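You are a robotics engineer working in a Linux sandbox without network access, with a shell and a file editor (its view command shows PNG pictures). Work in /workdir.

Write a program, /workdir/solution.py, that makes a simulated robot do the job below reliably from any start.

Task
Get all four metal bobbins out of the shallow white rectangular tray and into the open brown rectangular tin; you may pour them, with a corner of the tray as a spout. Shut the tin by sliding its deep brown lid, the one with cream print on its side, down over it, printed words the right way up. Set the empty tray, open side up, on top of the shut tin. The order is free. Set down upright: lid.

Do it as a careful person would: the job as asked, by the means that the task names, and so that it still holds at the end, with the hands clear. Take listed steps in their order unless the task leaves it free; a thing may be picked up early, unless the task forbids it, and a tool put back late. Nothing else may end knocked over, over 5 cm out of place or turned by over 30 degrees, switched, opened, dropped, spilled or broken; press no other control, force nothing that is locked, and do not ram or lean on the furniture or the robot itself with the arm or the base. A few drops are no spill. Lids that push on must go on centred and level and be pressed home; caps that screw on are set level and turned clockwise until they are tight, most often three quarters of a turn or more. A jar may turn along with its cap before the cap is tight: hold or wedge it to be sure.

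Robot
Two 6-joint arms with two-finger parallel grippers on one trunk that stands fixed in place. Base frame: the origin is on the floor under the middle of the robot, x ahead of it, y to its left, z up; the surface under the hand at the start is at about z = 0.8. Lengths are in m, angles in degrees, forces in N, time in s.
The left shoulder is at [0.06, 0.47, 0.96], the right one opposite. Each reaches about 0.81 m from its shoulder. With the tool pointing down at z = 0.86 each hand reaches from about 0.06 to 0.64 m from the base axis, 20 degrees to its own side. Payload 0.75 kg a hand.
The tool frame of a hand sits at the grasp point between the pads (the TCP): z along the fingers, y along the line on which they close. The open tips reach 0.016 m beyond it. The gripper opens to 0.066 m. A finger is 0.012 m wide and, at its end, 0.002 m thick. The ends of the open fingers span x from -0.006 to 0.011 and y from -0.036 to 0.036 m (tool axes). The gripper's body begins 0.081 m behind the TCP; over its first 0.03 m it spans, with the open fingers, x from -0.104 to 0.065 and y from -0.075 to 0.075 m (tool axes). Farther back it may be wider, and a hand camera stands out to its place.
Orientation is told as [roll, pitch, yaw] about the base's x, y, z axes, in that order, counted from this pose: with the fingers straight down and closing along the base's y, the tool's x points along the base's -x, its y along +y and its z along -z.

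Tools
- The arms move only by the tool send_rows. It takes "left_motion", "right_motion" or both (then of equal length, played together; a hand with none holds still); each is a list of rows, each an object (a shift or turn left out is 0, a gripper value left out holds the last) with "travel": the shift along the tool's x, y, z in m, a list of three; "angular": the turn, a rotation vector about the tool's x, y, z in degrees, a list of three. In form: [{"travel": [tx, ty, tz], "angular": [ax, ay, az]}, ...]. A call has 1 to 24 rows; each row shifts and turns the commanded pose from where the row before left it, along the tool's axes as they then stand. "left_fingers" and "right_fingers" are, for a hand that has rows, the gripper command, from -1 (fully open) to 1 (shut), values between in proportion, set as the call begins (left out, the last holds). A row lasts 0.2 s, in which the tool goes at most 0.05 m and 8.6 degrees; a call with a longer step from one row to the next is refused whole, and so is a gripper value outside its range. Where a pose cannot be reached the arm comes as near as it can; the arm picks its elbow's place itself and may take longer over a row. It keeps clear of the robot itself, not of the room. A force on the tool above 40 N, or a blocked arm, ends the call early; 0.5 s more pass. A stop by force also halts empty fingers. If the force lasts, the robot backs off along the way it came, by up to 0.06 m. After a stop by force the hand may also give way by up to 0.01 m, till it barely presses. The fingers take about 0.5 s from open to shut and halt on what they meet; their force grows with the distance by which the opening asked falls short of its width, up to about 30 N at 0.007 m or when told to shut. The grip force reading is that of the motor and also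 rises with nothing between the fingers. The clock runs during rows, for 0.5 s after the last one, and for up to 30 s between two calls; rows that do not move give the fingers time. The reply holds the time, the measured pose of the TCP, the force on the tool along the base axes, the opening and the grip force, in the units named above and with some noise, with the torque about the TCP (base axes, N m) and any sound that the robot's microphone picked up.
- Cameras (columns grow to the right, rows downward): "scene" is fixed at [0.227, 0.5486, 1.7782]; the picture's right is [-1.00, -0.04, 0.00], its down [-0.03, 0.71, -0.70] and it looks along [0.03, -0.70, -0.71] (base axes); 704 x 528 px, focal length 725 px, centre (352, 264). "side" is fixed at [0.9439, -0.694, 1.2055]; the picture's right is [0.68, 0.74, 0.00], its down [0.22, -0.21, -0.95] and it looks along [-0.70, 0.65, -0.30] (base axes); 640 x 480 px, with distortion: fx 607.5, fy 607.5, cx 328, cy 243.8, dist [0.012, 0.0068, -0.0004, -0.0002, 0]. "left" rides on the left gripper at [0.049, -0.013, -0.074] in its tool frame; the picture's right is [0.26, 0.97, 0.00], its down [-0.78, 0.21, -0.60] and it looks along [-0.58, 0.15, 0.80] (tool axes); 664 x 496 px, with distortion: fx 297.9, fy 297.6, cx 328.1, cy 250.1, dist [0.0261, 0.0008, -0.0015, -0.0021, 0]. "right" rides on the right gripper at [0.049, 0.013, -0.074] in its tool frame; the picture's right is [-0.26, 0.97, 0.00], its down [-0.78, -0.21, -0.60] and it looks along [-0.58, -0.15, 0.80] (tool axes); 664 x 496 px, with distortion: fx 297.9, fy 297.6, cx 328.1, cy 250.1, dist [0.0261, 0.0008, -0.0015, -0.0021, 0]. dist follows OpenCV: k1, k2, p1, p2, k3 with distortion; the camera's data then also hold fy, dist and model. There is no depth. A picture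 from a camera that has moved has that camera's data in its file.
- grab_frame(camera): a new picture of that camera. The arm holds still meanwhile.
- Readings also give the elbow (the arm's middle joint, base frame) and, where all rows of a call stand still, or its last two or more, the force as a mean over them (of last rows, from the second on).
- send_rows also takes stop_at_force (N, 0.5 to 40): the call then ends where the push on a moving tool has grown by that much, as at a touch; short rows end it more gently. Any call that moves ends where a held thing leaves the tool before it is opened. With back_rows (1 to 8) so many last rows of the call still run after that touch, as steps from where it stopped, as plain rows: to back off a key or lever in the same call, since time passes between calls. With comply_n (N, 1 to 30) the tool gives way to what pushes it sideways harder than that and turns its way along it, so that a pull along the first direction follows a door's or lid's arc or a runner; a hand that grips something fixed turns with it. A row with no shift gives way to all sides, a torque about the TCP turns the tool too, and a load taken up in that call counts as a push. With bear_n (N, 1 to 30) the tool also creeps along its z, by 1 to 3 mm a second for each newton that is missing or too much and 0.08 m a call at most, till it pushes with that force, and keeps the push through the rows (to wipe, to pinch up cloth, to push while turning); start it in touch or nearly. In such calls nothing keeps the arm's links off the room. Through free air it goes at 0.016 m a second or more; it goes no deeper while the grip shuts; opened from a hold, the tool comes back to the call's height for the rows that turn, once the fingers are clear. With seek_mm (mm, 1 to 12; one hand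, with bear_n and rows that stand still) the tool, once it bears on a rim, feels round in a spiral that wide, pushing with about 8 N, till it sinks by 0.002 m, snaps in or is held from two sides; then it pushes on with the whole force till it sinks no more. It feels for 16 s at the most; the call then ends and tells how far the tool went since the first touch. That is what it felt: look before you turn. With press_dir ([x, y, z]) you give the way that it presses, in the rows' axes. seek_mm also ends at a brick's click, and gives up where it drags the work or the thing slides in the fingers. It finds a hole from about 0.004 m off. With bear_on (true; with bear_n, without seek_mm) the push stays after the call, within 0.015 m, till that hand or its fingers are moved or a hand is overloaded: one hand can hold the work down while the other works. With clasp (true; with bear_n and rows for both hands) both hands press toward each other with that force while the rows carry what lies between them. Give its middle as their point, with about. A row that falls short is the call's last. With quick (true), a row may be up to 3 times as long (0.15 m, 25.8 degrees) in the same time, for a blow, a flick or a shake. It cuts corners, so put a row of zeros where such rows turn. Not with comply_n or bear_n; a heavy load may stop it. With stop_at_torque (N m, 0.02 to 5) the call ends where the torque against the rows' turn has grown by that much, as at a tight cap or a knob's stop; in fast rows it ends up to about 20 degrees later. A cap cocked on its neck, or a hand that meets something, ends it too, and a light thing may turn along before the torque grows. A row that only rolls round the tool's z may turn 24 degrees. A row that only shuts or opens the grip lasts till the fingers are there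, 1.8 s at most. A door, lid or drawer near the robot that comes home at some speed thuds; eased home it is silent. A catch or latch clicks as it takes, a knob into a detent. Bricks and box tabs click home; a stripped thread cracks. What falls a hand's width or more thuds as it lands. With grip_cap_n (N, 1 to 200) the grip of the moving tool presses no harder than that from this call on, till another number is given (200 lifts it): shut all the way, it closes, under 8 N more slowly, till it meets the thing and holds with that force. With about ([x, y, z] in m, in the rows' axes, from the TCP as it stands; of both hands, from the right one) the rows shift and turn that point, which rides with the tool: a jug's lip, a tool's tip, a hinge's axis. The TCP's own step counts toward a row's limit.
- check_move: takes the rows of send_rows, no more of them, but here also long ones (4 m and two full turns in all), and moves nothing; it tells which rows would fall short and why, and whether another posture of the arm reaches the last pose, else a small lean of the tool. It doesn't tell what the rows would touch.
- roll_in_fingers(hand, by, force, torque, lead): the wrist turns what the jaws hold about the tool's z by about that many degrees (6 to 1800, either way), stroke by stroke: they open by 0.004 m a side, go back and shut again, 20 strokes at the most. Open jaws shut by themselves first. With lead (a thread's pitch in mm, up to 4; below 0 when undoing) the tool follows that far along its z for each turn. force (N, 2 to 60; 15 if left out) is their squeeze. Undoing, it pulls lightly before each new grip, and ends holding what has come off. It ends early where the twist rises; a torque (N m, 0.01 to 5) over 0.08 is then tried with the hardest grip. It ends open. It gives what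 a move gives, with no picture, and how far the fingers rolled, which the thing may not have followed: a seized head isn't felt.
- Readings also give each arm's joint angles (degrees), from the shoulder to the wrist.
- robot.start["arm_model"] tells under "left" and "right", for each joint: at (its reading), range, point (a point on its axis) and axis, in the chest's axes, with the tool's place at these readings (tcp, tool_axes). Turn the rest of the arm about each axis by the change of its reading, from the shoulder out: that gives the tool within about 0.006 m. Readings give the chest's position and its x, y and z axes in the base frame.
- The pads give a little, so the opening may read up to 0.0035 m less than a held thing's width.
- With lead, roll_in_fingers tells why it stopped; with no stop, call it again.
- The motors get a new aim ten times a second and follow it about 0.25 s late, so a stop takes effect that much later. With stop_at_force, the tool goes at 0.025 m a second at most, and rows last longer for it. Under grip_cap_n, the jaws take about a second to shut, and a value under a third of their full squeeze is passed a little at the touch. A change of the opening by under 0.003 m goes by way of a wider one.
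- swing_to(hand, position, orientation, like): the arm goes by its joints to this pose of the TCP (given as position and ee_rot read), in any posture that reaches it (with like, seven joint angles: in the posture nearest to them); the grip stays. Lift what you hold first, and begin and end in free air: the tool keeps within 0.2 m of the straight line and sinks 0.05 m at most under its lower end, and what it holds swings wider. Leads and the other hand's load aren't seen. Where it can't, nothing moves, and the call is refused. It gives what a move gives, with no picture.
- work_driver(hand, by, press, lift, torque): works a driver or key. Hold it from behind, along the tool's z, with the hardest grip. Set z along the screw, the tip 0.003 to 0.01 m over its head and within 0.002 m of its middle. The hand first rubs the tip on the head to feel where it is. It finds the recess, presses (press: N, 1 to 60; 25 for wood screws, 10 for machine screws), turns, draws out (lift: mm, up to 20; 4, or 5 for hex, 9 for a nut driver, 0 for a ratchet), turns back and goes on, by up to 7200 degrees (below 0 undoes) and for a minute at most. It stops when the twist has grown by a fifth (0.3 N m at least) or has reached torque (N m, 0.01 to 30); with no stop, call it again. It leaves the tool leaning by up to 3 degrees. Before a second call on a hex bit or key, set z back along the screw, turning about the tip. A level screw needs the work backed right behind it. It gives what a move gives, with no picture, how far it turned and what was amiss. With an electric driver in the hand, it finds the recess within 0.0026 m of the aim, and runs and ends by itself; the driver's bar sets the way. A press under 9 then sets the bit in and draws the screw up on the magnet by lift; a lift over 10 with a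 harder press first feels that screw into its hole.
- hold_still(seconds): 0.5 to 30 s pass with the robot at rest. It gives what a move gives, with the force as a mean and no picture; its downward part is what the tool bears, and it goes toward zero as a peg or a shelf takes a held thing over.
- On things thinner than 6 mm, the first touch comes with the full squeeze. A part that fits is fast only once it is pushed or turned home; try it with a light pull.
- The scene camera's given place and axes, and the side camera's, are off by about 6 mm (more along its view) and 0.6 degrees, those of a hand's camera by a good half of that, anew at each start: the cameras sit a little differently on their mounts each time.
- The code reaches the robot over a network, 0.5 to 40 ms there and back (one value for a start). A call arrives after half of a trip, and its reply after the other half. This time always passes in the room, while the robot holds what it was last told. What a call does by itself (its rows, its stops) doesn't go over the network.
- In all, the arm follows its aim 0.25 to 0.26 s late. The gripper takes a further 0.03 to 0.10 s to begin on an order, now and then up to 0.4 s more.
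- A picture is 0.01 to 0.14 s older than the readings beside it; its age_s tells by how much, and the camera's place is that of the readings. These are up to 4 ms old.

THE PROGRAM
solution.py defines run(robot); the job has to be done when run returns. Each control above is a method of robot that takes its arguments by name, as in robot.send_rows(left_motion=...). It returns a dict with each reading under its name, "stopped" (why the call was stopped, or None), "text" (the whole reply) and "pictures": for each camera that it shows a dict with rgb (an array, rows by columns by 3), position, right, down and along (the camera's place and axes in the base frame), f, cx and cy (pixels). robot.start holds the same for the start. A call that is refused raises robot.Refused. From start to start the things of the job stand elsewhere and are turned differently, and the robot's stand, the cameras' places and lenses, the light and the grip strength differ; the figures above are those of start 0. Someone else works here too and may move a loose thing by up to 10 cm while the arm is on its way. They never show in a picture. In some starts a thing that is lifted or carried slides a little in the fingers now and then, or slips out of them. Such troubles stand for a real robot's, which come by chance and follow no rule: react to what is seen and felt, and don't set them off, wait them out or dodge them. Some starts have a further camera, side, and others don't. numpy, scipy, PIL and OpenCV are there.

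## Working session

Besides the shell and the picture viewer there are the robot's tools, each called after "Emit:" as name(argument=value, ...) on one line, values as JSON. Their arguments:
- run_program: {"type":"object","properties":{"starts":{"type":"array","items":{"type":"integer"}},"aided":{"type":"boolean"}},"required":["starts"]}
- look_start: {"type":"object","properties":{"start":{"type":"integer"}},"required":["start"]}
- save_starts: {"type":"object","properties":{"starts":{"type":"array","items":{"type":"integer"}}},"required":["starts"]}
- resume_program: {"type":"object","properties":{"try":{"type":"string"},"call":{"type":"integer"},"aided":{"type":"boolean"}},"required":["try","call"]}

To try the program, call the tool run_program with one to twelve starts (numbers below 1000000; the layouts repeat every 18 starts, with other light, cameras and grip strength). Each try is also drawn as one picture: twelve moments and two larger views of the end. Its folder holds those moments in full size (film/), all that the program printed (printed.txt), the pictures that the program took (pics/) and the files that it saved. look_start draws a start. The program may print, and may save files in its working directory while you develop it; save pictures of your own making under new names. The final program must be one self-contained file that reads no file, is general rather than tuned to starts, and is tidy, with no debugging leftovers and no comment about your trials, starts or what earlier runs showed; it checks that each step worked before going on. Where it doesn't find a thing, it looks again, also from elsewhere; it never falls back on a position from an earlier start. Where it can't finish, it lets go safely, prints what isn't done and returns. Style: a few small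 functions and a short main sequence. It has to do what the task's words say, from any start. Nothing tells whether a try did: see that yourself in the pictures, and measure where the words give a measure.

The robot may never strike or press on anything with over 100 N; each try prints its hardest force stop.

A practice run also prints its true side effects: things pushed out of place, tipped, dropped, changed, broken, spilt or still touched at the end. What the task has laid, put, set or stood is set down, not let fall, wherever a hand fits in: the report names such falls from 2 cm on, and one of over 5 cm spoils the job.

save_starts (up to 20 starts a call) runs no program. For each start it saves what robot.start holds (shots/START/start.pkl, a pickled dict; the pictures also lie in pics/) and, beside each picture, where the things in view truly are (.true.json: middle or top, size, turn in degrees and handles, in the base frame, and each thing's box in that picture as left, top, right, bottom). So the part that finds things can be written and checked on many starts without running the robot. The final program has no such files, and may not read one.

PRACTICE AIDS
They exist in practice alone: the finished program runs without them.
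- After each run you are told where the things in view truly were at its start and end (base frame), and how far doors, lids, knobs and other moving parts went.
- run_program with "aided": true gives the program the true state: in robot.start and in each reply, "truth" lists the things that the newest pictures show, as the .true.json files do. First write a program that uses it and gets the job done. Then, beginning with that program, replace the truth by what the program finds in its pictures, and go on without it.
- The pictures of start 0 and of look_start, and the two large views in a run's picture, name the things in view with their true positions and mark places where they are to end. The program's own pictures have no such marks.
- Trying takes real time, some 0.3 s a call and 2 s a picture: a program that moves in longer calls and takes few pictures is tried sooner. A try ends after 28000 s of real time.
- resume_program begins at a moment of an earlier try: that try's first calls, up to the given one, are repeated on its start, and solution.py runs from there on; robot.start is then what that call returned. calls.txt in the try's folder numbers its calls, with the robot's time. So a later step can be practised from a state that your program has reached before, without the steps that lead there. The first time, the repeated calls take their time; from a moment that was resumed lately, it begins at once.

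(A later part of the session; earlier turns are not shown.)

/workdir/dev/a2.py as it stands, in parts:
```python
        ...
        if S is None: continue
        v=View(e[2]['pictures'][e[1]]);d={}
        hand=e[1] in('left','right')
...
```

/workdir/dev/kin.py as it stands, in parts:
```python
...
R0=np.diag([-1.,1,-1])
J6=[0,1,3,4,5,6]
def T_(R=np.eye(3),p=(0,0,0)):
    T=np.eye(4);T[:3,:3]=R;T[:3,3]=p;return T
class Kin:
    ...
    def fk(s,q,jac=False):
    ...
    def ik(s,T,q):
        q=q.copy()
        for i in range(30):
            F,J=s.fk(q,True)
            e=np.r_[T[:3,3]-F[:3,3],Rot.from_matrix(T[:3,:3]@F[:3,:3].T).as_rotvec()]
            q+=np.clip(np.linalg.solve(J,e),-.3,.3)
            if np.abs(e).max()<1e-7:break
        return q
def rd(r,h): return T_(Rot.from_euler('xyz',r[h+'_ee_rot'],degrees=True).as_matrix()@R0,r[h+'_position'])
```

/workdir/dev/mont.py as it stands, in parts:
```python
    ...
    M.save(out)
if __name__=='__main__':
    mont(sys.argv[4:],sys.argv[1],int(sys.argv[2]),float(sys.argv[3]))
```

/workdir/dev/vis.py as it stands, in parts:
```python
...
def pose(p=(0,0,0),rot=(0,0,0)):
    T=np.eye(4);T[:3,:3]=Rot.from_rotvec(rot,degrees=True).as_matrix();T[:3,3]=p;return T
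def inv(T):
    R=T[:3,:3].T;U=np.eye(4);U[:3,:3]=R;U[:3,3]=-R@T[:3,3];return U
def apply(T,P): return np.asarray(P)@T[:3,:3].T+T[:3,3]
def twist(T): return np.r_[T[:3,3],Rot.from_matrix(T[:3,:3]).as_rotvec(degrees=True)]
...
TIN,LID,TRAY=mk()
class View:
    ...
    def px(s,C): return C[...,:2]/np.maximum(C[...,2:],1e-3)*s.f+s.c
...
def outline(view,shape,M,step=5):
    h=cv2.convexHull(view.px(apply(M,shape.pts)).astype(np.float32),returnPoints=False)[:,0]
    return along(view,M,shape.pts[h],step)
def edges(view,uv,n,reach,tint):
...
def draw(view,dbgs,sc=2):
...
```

View /tmp/a.png

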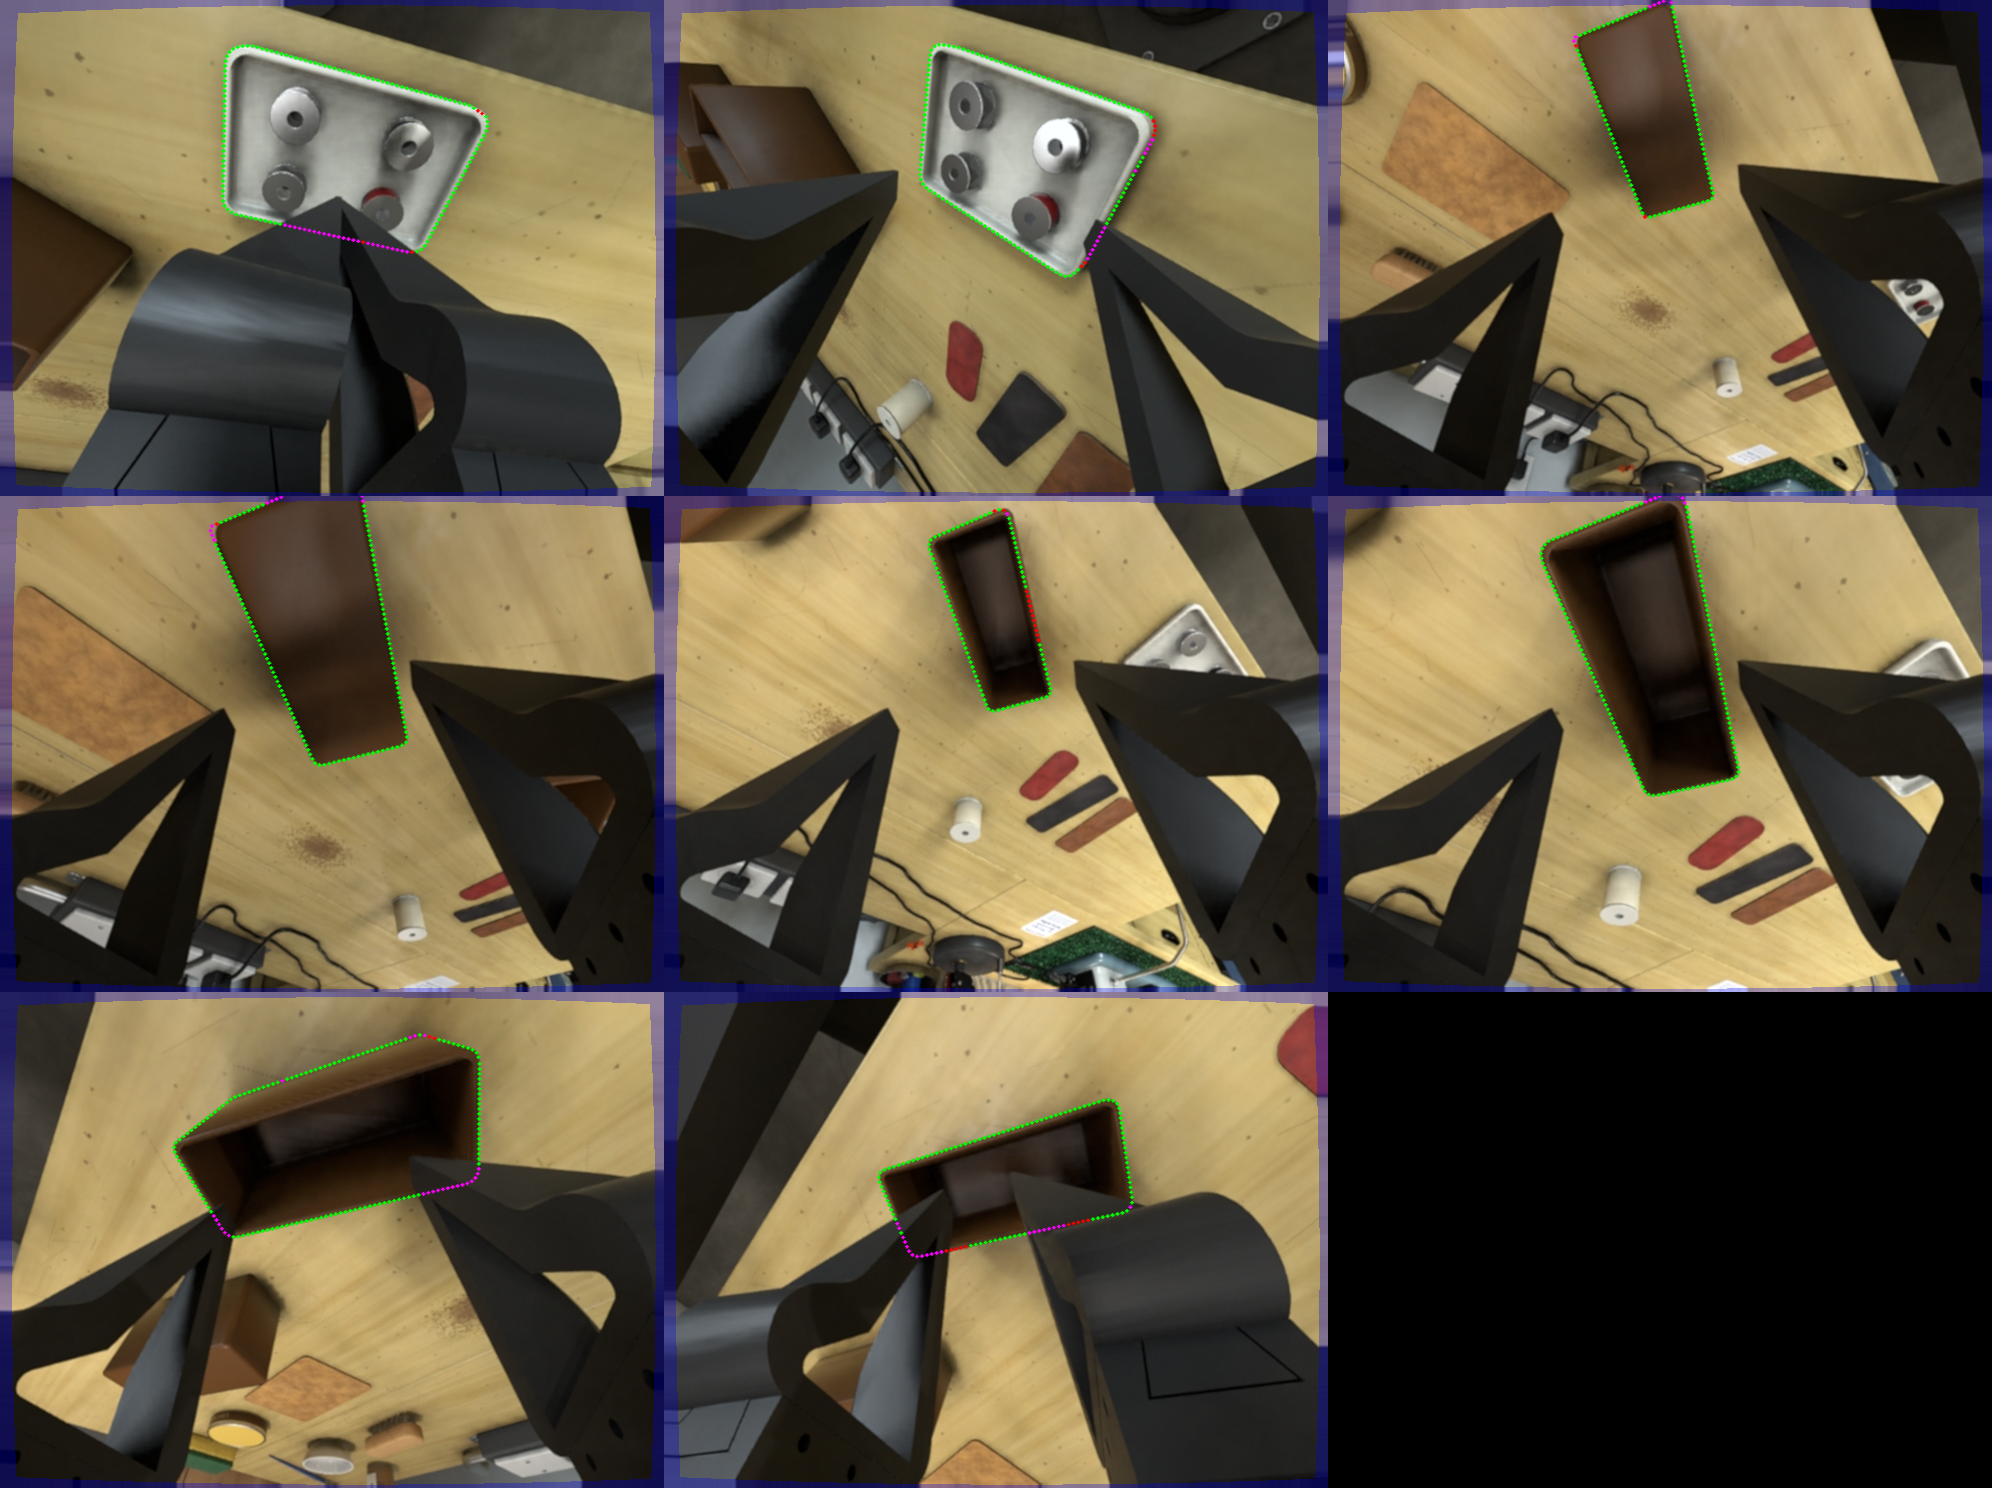

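```bash
cd /workdir; cat > dev/explib.py <<'E'
import pickle,time
class Arm:
    def __init__(s,robot,h,log):
        s.robot=robot;s.h=h;s.K=Kin(robot.start,h);s.log=log;s.take(robot.start);s.cmd=s.T.copy()
    def take(s,r):
        s.r=r;s.T=rd(r,s.h);s.q=s.K.ik(s.T,np.radians(np.array(r[s.h+'_joint angles'])[J6]))
    def path(s,Ts,step=.03,ang=7,**kw):
        rows=[]
        for T in Ts:
            p0,Ra=s.cmd[:3,3],s.cmd[:3,:3];p=T[:3,3]
            rv=Rot.from_matrix(Ra.T@T[:3,:3]).as_rotvec()
            n=int(max(1,np.ceil(np.linalg.norm(p-p0)/step),np.ceil(np.degrees(np.linalg.norm(rv))/ang)))
            Rc=Ra
            for i in range(n):
                rows.append({'travel':(Rc.T@(p-p0)/n).tolist(),'angular':np.degrees(rv/n).tolist()})
                Rc=Rc@Rot.from_rotvec(rv/n).as_matrix()
            s.cmd=T.copy()
        if 'fing' in kw: kw[s.h+'_fingers']=kw.pop('fing')
        for i in range(0,len(rows),24):
            s.take(s.robot.send_rows(**{s.h+'_motion':rows[i:i+24]},**kw))
            if s.r['stopped']: print('STOP',s.r['stopped'],s.r['text'][:300])
        s.log.append(('go',s.h,s.cmd.copy(),{k:v for k,v in s.r.items()}))
        return s.r
    def snap(s,c=None,tag=''):
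        r=s.robot.grab_frame(camera=c or s.h);s.log.append(('snap',c or s.h,r,tag,s.r));return r
def P(p,rpy): return T_(Rot.from_euler('xyz',rpy,degrees=True).as_matrix()@R0,p)
def down(p,yaw,tx=0,ty=0): return T_(Rot.from_euler('z',yaw,degrees=True).as_matrix()@R0@Rot.from_euler('xy',[tx,ty],degrees=True).as_matrix(),p)
def truth(r,name): return [t for t in r['truth'] if t['name']==name]
E
cat > dev/e2.py <<'E'
def run(robot):
    np.set_printoptions(precision=2,suppress=True,linewidth=200)
    log=[];L=Arm(robot,'left',log);R=Arm(robot,'right',log)
    rng=np.random.default_rng(0)
    tr={t['name']:t for t in robot.start['truth']}
    tin=np.array(tr['accessory tin']['centre']);lid=np.array(tr['accessory tin lid']['centre'])
    for f in (-1,-.5,0,.4,1,-1):
        L.path([down((.33,.33,.95),0,0,20)],fing=f);L.path([L.cmd]*2);L.snap(tag='finger')
    L.path([down((.3,.4,1.1),0)])
    mid=(tin+lid)/2
    # calibration views
    for k in range(22):
        yaw=rng.uniform(-60,170) if k>3 else 30
        tx,ty=rng.uniform(-10,10),rng.uniform(-10,25)
        for _ in range(200):
            T=down((0,0,0),yaw,tx,ty);z=rng.uniform(.97,1.08)
            d=T[:3,:3]@np.array([-.3,-.1,.95]);cam=mid-d*(z+.07-mid[2])/-d[2]
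            T[:3,3]=cam-T[:3,:3]@[.049,.013,-.074]
            w=T[:3,3]-.2*T[:3,2]-[.06,-.47,.96]
            if .3<np.linalg.norm(w)<.57: break
            yaw=rng.uniform(-60,170);tx,ty=rng.uniform(-10,10),rng.uniform(-10,25)
        R.path([T,T]);R.path([T]);R.snap(tag='cal')
        if k%4==0:
            U=T.copy();U[:3,3]+=rng.normal(size=3)*.012
            R.path([U,U]);R.path([U]);R.snap(tag='cal')
    base=down((.37,-.04,.97),50)
    R.path([base])
    for f in (-.5,0,.4,1,-1):
        R.path([base]*3,fing=f);R.snap(tag='finger')
    def err(T): return np.r_[(R.T[:3,3]-T[:3,3])*1000,Rot.from_matrix(R.T[:3,:3]@T[:3,:3].T).as_rotvec(degrees=True)]
    D=np.radians([.2,1.4,1.2,.4,.6,.4])
    for scheme in 'ABD':
        for k in range(5):
            T=base.copy();T[:3,3]+=rng.normal(size=3)*.006
            qt=R.K.ik(T,R.q)
            if scheme=='A':
                qc=qt.copy()
                for it in range(5):
                    R.path([R.K.fk(qc)]*2);print(scheme,k,it,err(T),np.degrees(qc-R.q));qc+=qt-R.q
            else:
                qc=qt.copy()
                for it in range(3):
                    if scheme=='B': seq=[R.K.fk(qc+D*a*(-1)**i) for i,a in enumerate(np.linspace(1.8,.3,8)) for _ in range(2)]
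                    else: seq=[R.K.fk(qc+D*a*(-1)**i) for i,a in enumerate(np.linspace(2.5,.3,12))]
                    R.path(seq+[R.K.fk(qc)],step=.049,ang=8.5);print(scheme,k,it,err(T),np.degrees(qc-R.q),R.r['time']);qc+=qt-R.q
    pickle.dump((robot.start,log),open('log.pkl','wb'))
E
cat dev/kin.py dev/explib.py dev/e2.py > solution.py
```

```text
(no output)
```

Emit:
run_program(starts=[4,12], aided=true)

```text
start 4: the program ran to its end; ended at 293 s after 176 calls; force stops 0; side effects: none; picture: runs/003_start4/film.png
truly, at the start (base frame, m): full bobbin middle [0.363, 0.117, 0.809], turned -90.0 degrees; accessory tin middle [0.432, -0.048, 0.837], turned -150.0 degrees; empty bobbin middle [0.363, 0.067, 0.809], turned -90.0 degrees; empty bobbin middle [0.397, 0.067, 0.809], turned -90.0 degrees; full bobbin middle [0.397, 0.117, 0.809], turned -90.0 degrees; accessory tin lid middle [0.414, -0.22, 0.837], turned 129.0 degrees; bobbin tray middle [0.38, 0.092, 0.806], turned -90.0 degrees; leather panel middle [0.57, -0.25, 0.801], turned -87.0 degrees; leather wax tin middle [0.56, -0.4, 0.811], turned -90.0 degrees; leather tab middle [0.56, 0.097, 0.801], turned -83.0 degrees; leather strap middle [0.575, 0.157, 0.801], turned -95.0 degrees; leather strap middle [0.58, 0.217, 0.801], turned -86.0 degrees
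truly, at the end (base frame, m): full bobbin middle [0.363, 0.117, 0.809], turned -90.0 degrees; accessory tin middle [0.432, -0.048, 0.837], turned -150.0 degrees; empty bobbin middle [0.363, 0.067, 0.809], turned -90.0 degrees; empty bobbin middle [0.397, 0.067, 0.809], turned -90.0 degrees; full bobbin middle [0.397, 0.117, 0.809], turned -90.0 degrees; accessory tin lid middle [0.334, -0.267, 0.837], turned 165.0 degrees; bobbin tray middle [0.38, 0.092, 0.806], turned -90.0 degrees; leather panel middle [0.57, -0.25, 0.801], turned -87.0 degrees; leather tab middle [0.56, 0.097, 0.801], turned -83.0 degrees; leather wax tin middle [0.56, -0.4, 0.811], turned -90.0 degrees; leather strap middle [0.575, 0.157, 0.801], turned -95.0 degrees; leather strap middle [0.58, 0.217, 0.801], turned -86.0 degrees
.22  24.58 -56.72  33.55  49.85  43.8 ] 178.1
B 2 0 [184.88 -44.2  -32.1    7.79 -13.59  14.91] [ 16.04 -18.22  26.61   0.09   7.24  31.04] 181.6
B 2 1 [  28.28 -138.7   -52.8    -5.71  -11.19   -1.91] [ 24.21   0.52 -16.01  13.36  34.16  32.03] 186.6
B 2 2 [-81.42 -98.8   -3.9  -10.7   -1.65  11.78] [ 19.4   23.27 -54.69  21.2   42.51  37.68] 191.4
B 3 0 [185.94 -46.7  -39.49   7.36 -13.13  14.68] [ 16.26 -18.02  24.67   0.01   8.35  31.02] 197.6
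B 3 1 [  24.84 -136.7   -46.19   -5.35  -11.34   -1.24] [ 24.23   0.84 -16.54  13.09  34.32  32.56] 202.6
B 3 2 [-82.76 -93.4   -3.19 -10.54  -1.7   11.07] [ 19.07  22.55 -53.18  20.88  41.83  37.1 ] 207.3
B 4 0 [182.04 -50.42 -42.32   7.09 -13.18  14.77] [ 16.39 -12.96  14.48   0.7   13.4   31.19] 213.5
B 4 1 [  20.04 -121.32  -32.52   -5.21  -11.33   -1.25] [ 22.15   5.93 -24.1   13.6   36.02  31.26] 218.4
B 4 2 [-65.86 -85.92 -10.22  -9.77  -1.64  11.1 ] [ 18.23  24.74 -57.77  20.81  43.99  37.18] 223.2
D 0 0 [184.18 -50.37 -41.98   7.45 -13.17  14.77] [ 16.87 -13.11  14.38   0.05  13.83  31.72] 228.5
D 0 1 [  22.78 -126.37  -36.88   -5.71  -11.7    -1.66] [ 23.38   4.98 -23.14  13.58  36.28  31.8 ] 233.4
D 0 2 [-71.62 -88.57  -6.98 -10.01  -1.51  11.62] [ 19.02  24.22 -56.03  20.9   42.84  37.85] 238.2
D 1 0 [181.86 -48.64 -38.68   7.49 -12.95  14.9 ] [ 16.31 -14.95  18.97  -0.04  10.9   31.3 ] 243.6
D 1 1 [  23.06 -126.94  -40.58   -5.39  -11.32   -1.64] [ 23.03   3.78 -20.91  12.94  35.21  31.75] 248.6
D 1 2 [-71.34 -88.64  -6.38  -9.77  -2.    11.11] [ 18.77  24.21 -56.24  20.52  43.52  37.35] 253.3
D 2 0 [181.46 -53.07 -41.17   7.48 -13.31  14.75] [ 16.9  -11.    10.68   0.31  15.55  31.71] 258.6
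D 2 1 [  19.36 -121.17  -33.37   -5.64  -11.36   -1.33] [ 22.54   7.64 -27.08  13.41  37.27  31.82] 263.6
D 2 2 [-64.44 -87.67 -12.67  -9.89  -2.16  11.02] [ 18.6   26.45 -60.65  21.09  45.33  37.64] 268.3
D 3 0 [171.99 -54.46 -86.58   1.36  -8.62  14.14] [ 14.97 -21.95  24.89   3.55   5.03  29.3 ] 271.0
D 3 1 [   4.59 -137.46  -38.68   -4.24   -5.32   -0.51] [ 22.72   0.21 -20.14  10.76  28.22  34.14] 276.1
D 3 2 [-81.01 -78.06  -8.48  -5.68  -0.78   7.24] [ 18.09  22.33 -59.01  14.62  40.69  36.02] 280.9
D 4 0 [ 166.92  -60.43 -109.59   -3.97   -5.43   12.8 ] [ 14.28 -29.49  35.06   6.33  -3.14  27.86] 282.8
D 4 1 [  -8.48 -154.33  -67.19   -4.83    0.97   -1.01] [ 24.75  -9.64 -11.21   9.31  19.2   36.22] 288.3
D 4 2 [-97.98 -70.13   0.61  -2.87   2.83   4.98] [ 19.95  12.7  -47.56   8.56  29.25  36.52] 293.1

start 12: the program ran to its end; ended at 267 s after 170 calls; force stops 0; side effects: none; picture: runs/003_start12/film.png
truly, at the start (base frame, m): full bobbin middle [0.263, 0.085, 0.809], turned -90.0 degrees; accessory tin middle [0.379, -0.069, 0.837], turned 133.0 degrees; empty bobbin middle [0.263, 0.035, 0.809], turned -90.0 degrees; empty bobbin middle [0.297, 0.035, 0.809], turned -90.0 degrees; full bobbin middle [0.297, 0.085, 0.809], turned -90.0 degrees; accessory tin lid middle [0.333, -0.317, 0.837], turned 69.0 degrees; bobbin tray middle [0.28, 0.06, 0.806], turned -90.0 degrees; leather tab middle [0.46, 0.065, 0.801], turned -83.0 degrees; leather strap middle [0.475, 0.125, 0.801], turned -95.0 degrees; leather strap middle [0.48, 0.185, 0.801], turned -86.0 degrees; heavy thread spool middle [0.57, 0.025, 0.822], turned -90.0 degrees
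truly, at the end (base frame, m): full bobbin middle [0.263, 0.085, 0.809], turned -90.0 degrees; accessory tin middle [0.379, -0.069, 0.837], turned 133.0 degrees; empty bobbin middle [0.263, 0.035, 0.809], turned -90.0 degrees; empty bobbin middle [0.297, 0.035, 0.809], turned -90.0 degrees; full bobbin middle [0.297, 0.085, 0.809], turned -90.0 degrees; accessory tin lid middle [0.333, -0.317, 0.837], turned 69.0 degrees; bobbin tray middle [0.28, 0.06, 0.806], turned -90.0 degrees; leather tab middle [0.46, 0.065, 0.801], turned -83.0 degrees; heavy thread spool middle [0.57, 0.025, 0.822], turned -90.0 degrees; leather strap middle [0.475, 0.125, 0.801], turned -95.0 degrees; leather strap middle [0.48, 0.185, 0.801], turned -86.0 degrees
truly, parts that move: knee lever turns from 0 (shut) to 12 (open) degrees: -0 at the start, -0 to -0 on the way, -0 at the end
0.59  0.04  0.05 -0.05 -0.06] 139.2
B 0 2 [ 2.65  0.27  3.54  0.06  0.08 -0.2 ] [-0.01 -1.23  1.85 -0.05 -1.22 -0.01] 143.8
B 1 0 [-0.06  1.91 -7.43 -0.91  0.63  0.2 ] [-0.13 -1.64  1.53  0.02 -1.    0.07] 148.3
B 1 1 [-0.46 -1.19  1.97  0.31 -0.26 -0.2 ] [-0.11 -0.82  0.44  0.05 -0.33 -0.1 ] 152.9
B 1 2 [-1.36 -0.29  0.87 -0.01  0.14  0.2 ] [-0.17 -0.6   0.22 -0.06 -0.41  0.03] 157.5
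B 2 0 [-0.26  0.75 -1.64 -0.31  0.26  0.1 ] [-0.06 -0.54  0.65 -0.03 -0.51  0.04] 162.2
B 2 1 [ 0.24 -2.15 -1.94 -0.29  0.12  0.1 ] [ 0.07 -0.38 -0.01  0.05 -0.32  0.27] 166.8
B 2 2 [ 0.84  2.25 -2.84 -0.08  0.06 -0.3 ] [-0.   -1.16  0.83  0.05 -0.48 -0.1 ] 171.4
B 3 0 [-2.29  1.22 -8.86 -0.83  0.57  0.  ] [-0.29 -0.92 -0.08  0.02 -0.   -0.29] 175.9
B 3 1 [ 1.21  0.52  4.04  0.45 -0.24  0.1 ] [-0.19 -0.73  0.36 -0.04 -0.13 -0.09] 180.5
B 3 2 [-0.89 -2.68 -4.86 -0.61  0.51  0.  ] [-0.08 -0.79 -0.47 -0.1  -0.04  0.03] 185.1
B 4 0 [-0.65 -0.59 -5.52 -0.82  0.43  0.  ] [-0.07 -0.66  0.11  0.14 -0.36 -0.07] 189.7
B 4 1 [ 1.15  1.21  0.48  0.29 -0.12 -0.1 ] [-0.02 -0.83  0.49  0.06 -0.27 -0.12] 194.2
B 4 2 [-1.45 -0.89 -3.02 -0.52  0.31  0.3 ] [-0.11 -0.98  0.18  0.12 -0.41  0.09] 198.8
D 0 0 [-1.24  2.19 -2.25 -0.52  0.31 -0.1 ] [-0.26 -0.92  1.19  0.04 -0.88 -0.36] 203.4
D 0 1 [ 1.46 -1.61 -1.35  0.14  0.01  0.2 ] [ 0.   -0.66  0.48 -0.05 -0.32  0.1 ] 207.7
D 0 2 [-2.24 -0.51 -2.65 -0.59  0.23 -0.2 ] [-0.22 -0.77  0.17  0.1  -0.51 -0.32] 212.1
D 1 0 [ 0.17  1.58  0.45 -0.15  0.13 -0.2 ] [-0.08 -0.68  1.31 -0.01 -0.83 -0.28] 216.7
D 1 1 [-1.63 -0.72 -3.75 -0.47  0.53  0.3 ] [-0.12 -0.88  0.95 -0.15 -0.96 -0.04] 221.2
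D 1 2 [-0.93 -0.52 -2.65 -0.06 -0.08  0.  ] [-0.21 -0.53 -0.19 -0.05 -0.18 -0.11] 225.6
D 2 0 [-1.21 -0.   -4.41 -0.55  0.59  0.3 ] [-0.05 -0.61  0.26 -0.15 -0.44  0.25] 230.6
D 2 1 [ 0.19  0.4  -5.41 -0.38  0.32 -0.1 ] [-0.04 -1.26  0.4  -0.19 -0.43  0.15] 235.4
D 2 2 [ 0.49 -1.4   4.99  0.29 -0.12 -0.2 ] [ 0.11 -0.71  0.36 -0.27 -0.63  0.11] 240.1
D 3 0 [-1.17  1.36 -5.54 -0.69  0.58  0.1 ] [-0.16 -1.04  0.8  -0.06 -0.66 -0.07] 244.7
D 3 1 [ 1.13 -0.64 -2.74 -0.15  0.13 -0.2 ] [-0.02 -1.26  0.67 -0.07 -0.51 -0.13] 249.2
D 3 2 [-0.77 -1.24 -2.54 -0.32  0.4   0.2 ] [ 0.04 -1.29  0.24 -0.2  -0.54  0.12] 253.6
D 4 0 [-0.53  2.1  -0.82 -0.17  0.27  0.1 ] [-0.13 -0.74  1.16 -0.12 -0.72 -0.04] 258.1
D 4 1 [ 0.07 -1.5  -9.82 -0.92  0.77  0.  ] [ 0.   -1.55  0.72 -0.21 -0.66  0.09] 262.7
D 4 2 [-0.03  0.8   7.48  0.68 -0.44  0.  ] [-0.04 -1.01  1.19 -0.25 -0.86  0.05] 267.1
```

```bash
cd /workdir; cat > dev/a3.py <<'E'
import pickle,sys;sys.path.insert(0,'dev')
from kin import *
np.set_printoptions(precision=1,suppress=True,linewidth=200)
s,L=pickle.load(open('runs/003_start4/log.pkl','rb'))
n=0;prev=None
for e in L[:110]:
    if e[0]=='go':
        _,h,T,r=e;M=rd(r,h);er=(M[:3,3]-T[:3,3])*1000
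        extra=[l for l in r['text'].split('\n') if not l.startswith(('left_','right_','chest','time','right joints'))]
        if h=='right' and (extra or np.linalg.norm(er)>15) and n<5: n+=1;print(r['time'],er,r[h+'_joint angles'],extra)
    else:
        t=[t for t in e[2]['truth'] if 'lid' in t['name']]
        if t and t[0]['centre']!=prev: prev=t[0]['centre'];print('lid',e[4]['time'],prev,e[4]['right_position'])
E
python3 dev/a3.py; grep -E '^A' runs/003_start12/printed.txt
```

```text
lid 3.3 [0.414, -0.22, 0.837] [0.307, -0.177, 1.0621]
67.4 [-14.   15.9 -45.8] [49.5, 20.0, 0.0, 81.1, -12.4, 67.0, -175.1] ['right hand out of reach, approached as far as the arm can: row 1 (row 1: joint 6 at its end (1 is at the shoulder); short by 0.002 m and 7.0 degrees)']
68.1 [-14.1  15.8 -45.7] [49.5, 20.0, 0.0, 81.1, -12.4, 67.0, -175.1] []
68.9 [-15.6  48.3 -39.4] [49.6, 20.0, 0.0, 81.3, -12.5, 66.8, -175.2] ['right hand out of reach, approached as far as the arm can: row 1 (row 1: joint 6 at its end (1 is at the shoulder); short by 0.001 m and 6.0 degrees)']
69.6 [-15.7  48.2 -39.4] [49.6, 19.9, 0.0, 81.3, -12.6, 66.8, -175.2] []
71.1 [ -9.2 -58.2 -49.5] [46.6, -0.3, 0.0, 121.8, -17.1, 22.7, -174.1] []
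A 0 0 [-0.12 -1.24  2.49  0.22 -0.05  0.2 ] [ 0.1   0.52 -0.46 -0.09  0.14  0.29]
A 0 1 [ 0.08  0.76  0.29 -0.31  0.26 -0.2 ] [ 0.07 -0.14  0.79 -0.12 -0.84  0.06]
A 0 2 [ 0.48  1.46 -4.21 -0.23  0.19 -0.2 ] [ 0.03 -0.88  1.3  -0.14 -0.92 -0.18]
A 0 3 [-0.02  0.36 -6.01 -0.46  0.39 -0.  ] [ 0.02 -1.54  1.34 -0.19 -0.89 -0.19]
A 0 4 [-0.12 -0.14 -7.11 -0.67  0.3   0.1 ] [-0.03 -2.17  1.1  -0.04 -0.74 -0.13]
A 1 0 [  0.75  -0.24 -15.42  -1.43   0.94   0.1 ] [ 0.06 -1.82  0.28  0.05 -0.17  0.16]
A 1 1 [-0.45  0.46 -3.42 -0.38  0.32  0.2 ] [ 0.01 -2.35  0.57  0.01 -0.42  0.31]
A 1 2 [-0.85  0.46  1.28 -0.06 -0.08 -0.3 ] [-0.13 -2.34  0.78  0.11 -0.66 -0.13]
A 1 3 [-0.55  1.16  2.88  0.31 -0.26  0.  ] [-0.27 -2.13  0.96  0.15 -0.65 -0.26]
A 1 4 [-0.95  0.76 -0.12  0.23 -0.19  0.  ] [-0.41 -1.85  0.45  0.17 -0.12 -0.41]
A 2 0 [-2.22  2.07  4.    0.37 -0.18 -0.1 ] [-0.3   0.29  0.25 -0.06 -0.13 -0.4 ]
A 2 1 [-0.72  0.37  1.7   0.23 -0.19 -0.1 ] [-0.4   0.62 -0.01 -0.04  0.1  -0.6 ]
A 2 2 [-0.72 -1.33 -3.8  -0.68  0.44  0.4 ] [-0.39  0.23 -0.05  0.   -0.28 -0.19]
A 2 3 [ 0.18 -0.53 -2.5  -0.38  0.32  0.2 ] [-0.33 -0.17  0.19 -0.04 -0.61  0.07]
A 2 4 [ 1.28  0.47 -2.7  -0.08  0.06 -0.1 ] [-0.24 -0.6   0.43 -0.05 -0.53  0.06]
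A 3 0 [ -2.92  -0.41 -12.96  -1.29   0.95  -0.1 ] [-0.22 -0.98 -0.75 -0.02  0.13 -0.32]
A 3 1 [-0.42  1.69 -5.06 -0.6   0.37  0.3 ] [-0.39 -2.    0.07  0.04 -0.38 -0.19]
A 3 2 [ 1.18  1.09  2.74  0.38 -0.32  0.  ] [-0.37 -1.97  0.55  0.07 -0.39 -0.16]
A 3 3 [ 0.38 -0.01 -0.16  0.23 -0.19 -0.1 ] [-0.34 -1.73  0.1   0.09  0.12 -0.24]
A 3 4 [-0.52 -1.71  0.54 -0.02  0.28 -0.1 ] [-0.2  -1.44 -0.32 -0.12  0.06 -0.2 ]
A 4 0 [-0.45 -0.61  2.23 -0.08  0.06  0.2 ] [ 0.    0.09  0.27 -0.01 -0.46  0.2 ]
A 4 1 [-0.45 -0.41  2.03 -0.01  0.14 -0.1 ] [ 0.03  0.14  0.56 -0.11 -0.9   0.12]
A 4 2 [ 1.15  1.99 -0.37  0.45 -0.25 -0.1 ] [ 0.03 -0.01  0.76 -0.18 -0.44  0.02]
A 4 3 [ 0.95  1.59 -0.67  0.29 -0.12 -0.1 ] [ 0.04 -0.23  1.03 -0.25 -0.18 -0.07]
A 4 4 [-1.55 -2.11 -4.87 -0.83  0.57  0.  ] [ 0.03 -0.44  0.47 -0.23 -0.41 -0.08]
```

```bash
cd /workdir; cat > dev/a4.py <<'E'
import pickle,sys;sys.path.insert(0,'dev')
from kin import *
from vis import *
from PIL import Image
np.set_printoptions(precision=2,suppress=True,linewidth=200)
SH={'accessory tin':TIN,'accessory tin lid':LID,'bobbin tray':TRAY}
def fitcam(v,objs,H,reaches=(30,22,14,10,7,5,4,3,3,2.5,2.5),dbg=None):
    M0=inv(H)@v.T;H0=H.copy();sig=np.array([.02]*3+[5]*3)
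    for reach in reaches:
        v.T=H@M0;Js=[];O=[];Ws=[];D=[]
        for S,T in objs:
            M=inv(v.T)@T
            if apply(M,S.pts)[:,2].min()<.03: continue
            P,n=outline(v,S,M);uv=v.px(apply(M,P));off,w,seen=edges(v,uv,n,reach,S.tint)
            X=apply(T,P)
            Js.append(np.stack([np.sum((v.px(apply(inv(H@pose(e[:3],e[3:])@M0),X))-uv)*n,1)/e.sum() for e in np.diag([1e-4]*3+[.05]*3)],1));O.append(off);Ws.append(w);D.append(uv)
        J=np.vstack(Js);off=np.concatenate(O);w=np.concatenate(Ws)
        x=np.zeros(6);e0=twist(inv(H0)@H);s=max(reach/4,.6)
        for k in range(6):
            r=off-J@x;W=w/(1+(r/(s*(3 if k<2 else 1)))**2)**2/(2*s)**2
            A=J.T@(W[:,None]*J)+np.diag(sig**-2.)
            x=np.linalg.solve(A,J.T@(W*off)-e0/sig**2)
        H=H@pose(x[:3],x[3:])
    good=(w>0)&(abs(r)<1)
    if dbg is not None: dbg.update(uv=np.vstack(D),w=w,good=good)
    return H,good.sum(),np.sqrt(np.mean(r[good]**2)),np.sqrt(np.diag(np.linalg.inv(A)))
if __name__=='__main__':
  for run in sys.argv[1:]:
    s,L=pickle.load(open(run+'/log.pkl','rb'));K=Kin(s,'right');out=[];ims=[]
    for e in L:
        if e[0]=='snap' and e[3]=='cal':
            v=View(e[2]['pictures']['right']);H=rd(e[4],'right')
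            objs=[(SH[t['name']],pose((*t['centre'][:2],.8),(0,0,t['yaw']))) for t in e[2]['truth'] if t['name'] in SH]
            if not objs: continue
            d={};Ht,n,rms,sd=fitcam(v,objs,H,dbg=d);ims.append(draw(v,[d],1))
            q=K.ik(H,np.radians(np.array(e[4]['right_joint angles'])[J6]));qt=K.ik(Ht,q)
            print(len(objs),n,round(rms,2),'sd',round(sd[3:].max(),2),'q',np.degrees(q).round(),'dp',(Ht[:3,3]-H[:3,3])*1e3,'dr',Rot.from_matrix(Ht[:3,:3]@H[:3,:3].T).as_rotvec(degrees=True),'dq',np.degrees(qt-q))
            out.append((q,H,Ht,sd,n,rms))
    pickle.dump(out,open(run+'/cal.pkl','wb'))
    Image.fromarray(np.vstack([np.hstack(ims[i:i+4]) for i in range(0,12,4)])).resize((1770,992)).save('/tmp/a.png')
E
python3 dev/a4.py runs/003_start4 runs/003_start12
```

```text
3 150 0.43 sd 0.31 q [46. 25. 71. -2. 84. 17.] dp [ 2.79  0.07 -2.98] dr [-3.05 -2.21  1.33] dq [ 1.3   0.98 -0.82 -3.71  0.58  0.34]
3 145 0.42 sd 0.29 q [46. 25. 71. -2. 84. 16.] dp [ 2.81  0.4  -2.86] dr [-3.15 -2.17  1.3 ] dq [ 1.34  1.08 -1.   -3.75  0.73  0.39]
3 156 0.29 sd 0.39 q [ 42.  33.  60.   2.  93. -22.] dp [ 3.66  0.35 -0.27] dr [-2.15 -0.98  1.04] dq [ 0.67  1.4  -2.32 -2.28  1.64 -0.26]
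3 166 0.29 sd 0.32 q [ 50.  33.  55. -12. 100. -49.] dp [ 2.05  2.27 -0.75] dr [-2.   -1.43  0.81] dq [ 0.91  1.22 -1.53 -2.42  0.93 -0.22]
3 157 0.44 sd 0.43 q [47. 27. 60. -1. 97. 24.] dp [ 6.63  3.41 -3.14] dr [-3.73 -0.45  0.84] dq [ 0.88  3.91 -5.68 -2.91  4.19 -0.31]
3 144 0.31 sd 0.39 q [ 55.  29.  58. -10.  96.  59.] dp [ 6.04 -0.61 -0.08] dr [-2.56 -0.95  0.57] dq [ 0.28  2.04 -3.04 -2.34  2.42 -0.95]
3 135 0.46 sd 0.46 q [ 55.  31.  53. -10.  99.  59.] dp [ 5.24 -2.54  5.88] dr [-1.47 -0.65  0.92] dq [-0.1   1.09 -2.77 -1.52  2.23 -1.68]
3 157 0.33 sd 0.29 q [39. 24. 75. 10. 80. 45.] dp [ 1.22  0.15 -3.73] dr [-3.18 -1.61  1.23] dq [ 1.36  0.95 -1.13 -3.56  0.86  0.76]
3 164 0.34 sd 0.31 q [ 50.  17.  67. -10.  96. -36.] dp [ 0.23  1.78 -0.45] dr [-2.2  -2.07  0.82] dq [ 1.44  0.47 -0.21 -3.    0.21  0.31]
3 155 0.22 sd 0.27 q [  51.   20.   73.  -16.   83. -105.] dp [0.98 1.74 0.26] dr [-2.17 -1.04  1.08] dq [ 0.9   0.95 -1.13 -2.12  1.16 -0.44]
3 153 0.3 sd 0.4 q [ 49.  23.  61.  -7.  99. -14.] dp [2.78 1.65 0.28] dr [-2.38 -1.52  0.65] dq [ 1.01  1.35 -1.92 -2.75  1.39 -0.14]
3 150 0.29 sd 0.41 q [ 51.  23.  61.  -7. 100. -12.] dp [5.41 2.87 0.56] dr [-2.53 -1.04  0.69] dq [ 0.73  2.45 -3.74 -2.51  2.55 -0.62]
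3 159 0.24 sd 0.32 q [ 57.  33.  64. -24.  91. -51.] dp [3.05 2.77 1.79] dr [-2.19 -1.19  1.04] dq [ 0.69  1.53 -2.26 -2.23  1.72 -0.91]
3 155 0.28 sd 0.26 q [ 58.  18.  89. -26.  71. -75.] dp [2.13 2.35 0.69] dr [-2.06 -1.26  1.54] dq [ 0.76  0.9  -0.91 -2.08  0.91 -0.66]
3 179 0.34 sd 0.35 q [  49.    9.   92.  -15.   65. -111.] dp [-1.37  0.02 -2.47] dr [-1.63 -1.72  1.29] dq [ 1.11 -0.11  1.02 -2.59 -0.65  0.56]
3 145 0.27 sd 0.29 q [ 31.  13.  75.   8.  88. -78.] dp [-1.11  0.64 -4.1 ] dr [-1.47 -1.15  0.7 ] dq [ 0.99 -0.24  0.98 -1.86 -0.97  0.08]
3 142 0.28 sd 0.3 q [ 31.  13.  74.   8.  89. -78.] dp [-1.26  0.74 -3.85] dr [-1.48 -1.16  0.68] dq [ 1.02 -0.28  0.98 -1.88 -0.96  0.12]
3 200 0.3 sd 0.18 q [ 54.  32.  64. -20.  89. -96.] dp [0.65 1.78 0.47] dr [-1.94 -1.32  1.04] dq [ 0.89  0.8  -0.86 -2.2   0.85 -0.24]
3 144 0.34 sd 0.22 q [  50.   20.   81.  -12.   67. -175.] dp [-4.97  1.31 -2.56] dr [-3.55 -3.08  1.13] dq [ 2.43  0.15  0.91 -5.2   0.32  2.38]
3 151 0.38 sd 0.22 q [  50.   20.   81.  -13.   67. -175.] dp [-5.1   0.73 -2.61] dr [-3.36 -3.03  1.03] dq [ 2.34 -0.01  1.16 -5.07  0.12  2.44]
3 147 0.46 sd 0.24 q [  47.   -0.  122.  -17.   23. -174.] dp [-6.09  5.1  -7.35] dr [-3.66 -2.44  1.49] dq [  3.05   1.12   0.28 -10.77   1.09   8.7 ]
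3 172 0.38 sd 0.25 q [  47.    0.  115.  -16.   27. -175.] dp [-5.77  5.03 -7.27] dr [-3.61 -2.22  1.29] dq [ 2.74  1.01  0.23 -8.52  1.03  6.2 ]
3 139 0.31 sd 0.24 q [  50.    7.  117.  -31.   25. -158.] dp [-3.76  2.37 -4.24] dr [-3.25 -2.09  1.69] dq [ 1.92  0.78  0.11 -6.38  1.53  3.86]
3 167 0.25 sd 0.26 q [  39.   19.   65.    0.   83. -166.] dp [-1.71 -0.54 -1.57] dr [-2.11 -0.83  0.88] dq [ 0.92  0.14  0.02 -2.12  0.55 -0.19]
3 141 0.29 sd 0.29 q [ 52.  14.  89. -13.  69.   0.] dp [4.17 0.54 1.25] dr [-2.41 -1.17  1.19] dq [ 0.61  1.14 -1.65 -2.31  1.65 -0.44]
3 147 0.2 sd 0.37 q [ 49.  22.  78.  -8.  69. 144.] dp [ 0.08 -2.44 -1.21] dr [-2.55 -1.44  1.13] dq [ 0.86  0.27 -0.02 -2.78  0.78  0.07]
3 129 0.32 sd 0.48 q [ 51.  24.  73.  -9.  71. 145.] dp [ 7.29 -4.18 14.12] dr [0.9  1.68 0.85] dq [-1.82  0.17 -3.18  2.59  3.02 -3.43]
3 156 0.35 sd 0.2 q [ 50.  21.  84.  -7.  62. 175.] dp [-0.08 -2.16 -2.25] dr [-2.2  -0.63  1.33] dq [ 0.51  0.49 -0.35 -1.79  1.09 -0.53]
3 172 0.36 sd 0.21 q [47.  8. 96. -3. 76. 18.] dp [-14.06   3.73   5.85] dr [-1.06 -0.86  0.57] dq [ 2.61 -1.3   0.64 -1.37  1.03  2.32]
3 160 0.35 sd 0.23 q [47.  8. 97. -3. 76. 18.] dp [-13.14   3.81   5.64] dr [-1.02 -0.62  0.6 ] dq [ 2.4  -1.14  0.46 -1.14  1.14  2.03]
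3 168 0.39 sd 0.31 q [ 45.  25.  65.   2. 106.  15.] dp [-3.86  2.19  4.7 ] dr [0.76 1.64 1.51] dq [ 0.    0.28 -1.19  1.3   1.61 -1.47]
3 145 0.41 sd 0.24 q [ 47.  31.  65.  -3. 103.  16.] dp [-10.64   4.95   6.71] dr [-0.94 -0.17  0.67] dq [ 1.64 -0.53 -0.24 -0.41  1.41  1.01]
3 169 0.38 sd 0.31 q [ 60.  -5.  98. -11.  84.  31.] dp [-7.62 -0.6   1.49] dr [0.24 1.31 1.57] dq [ 0.3  -0.72  0.35  1.33  0.57 -1.46]
3 139 0.19 sd 0.5 q [43. 22. 73.  5. 95. 62.] dp [-6.97  3.26  6.97] dr [1.87 0.23 1.74] dq [ 0.37 -1.41  0.81  1.27 -0.37 -1.54]
3 148 0.24 sd 0.68 q [ 42.  24.  67.   5. 100.  61.] dp [-7.29  2.46  7.46] dr [2.05 0.12 1.77] dq [ 0.27 -1.72  1.22  1.34 -0.65 -1.59]
3 139 0.45 sd 0.34 q [ 51.  13.  87. -10.  88. -43.] dp [-4.6  -1.69  8.49] dr [-0.79  1.84  0.48] dq [-0.06  0.05 -1.65  0.84  3.21 -1.22]
3 184 0.48 sd 0.43 q [  43.   -9.  108.   -6.   66. -126.] dp [ 2.58 -5.56  3.92] dr [ 0.54 -0.12  1.34] dq [-1.52 -0.79  0.13  1.17 -0.05 -3.15]
3 111 0.29 sd 0.49 q [ 33.   0.  92.   6.  88. -66.] dp [-5.56 -6.85  0.92] dr [ 1.35 -0.52  1.42] dq [-0.95 -2.25  2.56  0.91 -1.22 -2.54]
3 110 0.33 sd 0.73 q [ 42.  11.  77.   2. 100. -19.] dp [-1.78  9.12  8.34] dr [-1.47  2.18  0.94] dq [ 0.97  3.03 -5.58  0.43  5.15  0.24]
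3 91 0.3 sd 1.02 q [ 43.  15.  74.   2.  99. -18.] dp [ 3.07 11.08  1.78] dr [-1.18  3.33  1.64] dq [ 0.28  4.6  -6.75  1.23  5.45 -1.11]
3 192 0.34 sd 0.23 q [47. 11. 88. -0. 86. 33.] dp [-7.71  9.75  1.07] dr [-0.97  0.49  1.04] dq [ 1.88  1.08 -1.65 -0.22  1.63  0.86]
3 155 0.29 sd 0.33 q [ 51.  14.  90. -12.  81. -91.] dp [ 1.8  -3.6   5.78] dr [-0.49  1.03  1.57] dq [-0.66 -0.12 -0.97  0.35  1.6  -2.71]
3 141 0.4 sd 0.4 q [ 34.  -2.  93.   3.  85. -98.] dp [ 3.95 -6.39  4.91] dr [0.54 1.11 1.57] dq [-1.87  0.44 -1.44  1.26  1.83 -3.37]
3 102 0.34 sd 0.65 q [52.  8. 88. -5. 82. 99.] dp [ 4.93 -6.24  4.28] dr [3.93 2.93 2.44] dq [-3.6  -1.26  0.75  5.2  -0.95 -6.5 ]
3 95 0.33 sd 0.72 q [50.  8. 89. -5. 80. 97.] dp [ 5.25 -6.66  3.31] dr [4.34 3.05 2.53] dq [-3.89 -1.25  0.93  5.64 -1.19 -7.11]
3 186 0.37 sd 0.21 q [ 41.  -7. 104.   5.  76.   7.] dp [-3.4   0.89  4.13] dr [0.32 1.44 1.35] dq [-0.31  0.2  -0.99  1.36  1.84 -1.64]
3 160 0.39 sd 0.41 q [55.  3. 83. -4. 94. 46.] dp [-6.86  3.12  3.01] dr [0.45 1.06 1.4 ] dq [ 0.54 -0.13 -0.47  1.12  0.77 -0.84]
3 187 0.44 sd 0.29 q [ 36.  15.  71.  11. 103.  15.] dp [-0.28  6.41  5.82] dr [0.34 2.11 1.2 ] dq [ 0.12  2.14 -3.88  1.54  3.36 -0.3 ]
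3 102 0.35 sd 0.42 q [53. 15. 80. -7. 94. 11.] dp [-5.14 12.41  1.31] dr [-2.65  1.01 -0.38] dq [ 1.79  3.34 -4.79 -0.4   4.43  1.68]
3 100 0.34 sd 0.43 q [50. 15. 81. -8. 92.  8.] dp [-5.83 11.11  2.45] dr [-2.43  1.08 -0.04] dq [ 1.82  2.72 -4.13 -0.44  4.19  1.36]
3 126 0.36 sd 0.36 q [50. 14. 82. -5. 93.  4.] dp [-3.11  0.7   3.94] dr [0.38 2.19 1.4 ] dq [-0.4   0.35 -1.22  1.61  1.86 -2.09]
3 137 0.32 sd 0.37 q [ 53.  14.  80. -14.  95. -68.] dp [-7.31 -9.2   8.93] dr [ 0.26 -0.31  1.06] dq [ 0.15 -2.88  2.32 -0.22 -0.05 -0.92]
3 148 0.3 sd 0.44 q [  54.   14.   76.  -16.   96. -100.] dp [ 3.94 -1.88  3.68] dr [-0.34  1.44  1.66] dq [-0.91  0.64 -1.71  0.62  1.41 -3.09]
3 112 0.48 sd 0.4 q [  59.   13.   77.  -22.   96. -102.] dp [ 1.7  -1.27  5.37] dr [-0.3   0.65  1.12] dq [-0.4   0.07 -1.17  0.18  1.02 -2.05]
3 126 0.46 sd 0.31 q [  61.   12.   76.  -22.   98. -102.] dp [11.61  2.01  4.21] dr [-0.89  3.3   0.87] dq [-2.18  3.11 -5.61  1.73  3.57 -4.58]
3 155 0.36 sd 0.37 q [ 45.   1. 104.  -6.  69. -99.] dp [ 1.54 -3.22  6.06] dr [-0.78  0.19  1.64] dq [-0.41 -0.16 -1.02 -0.14  1.67 -2.2 ]
```

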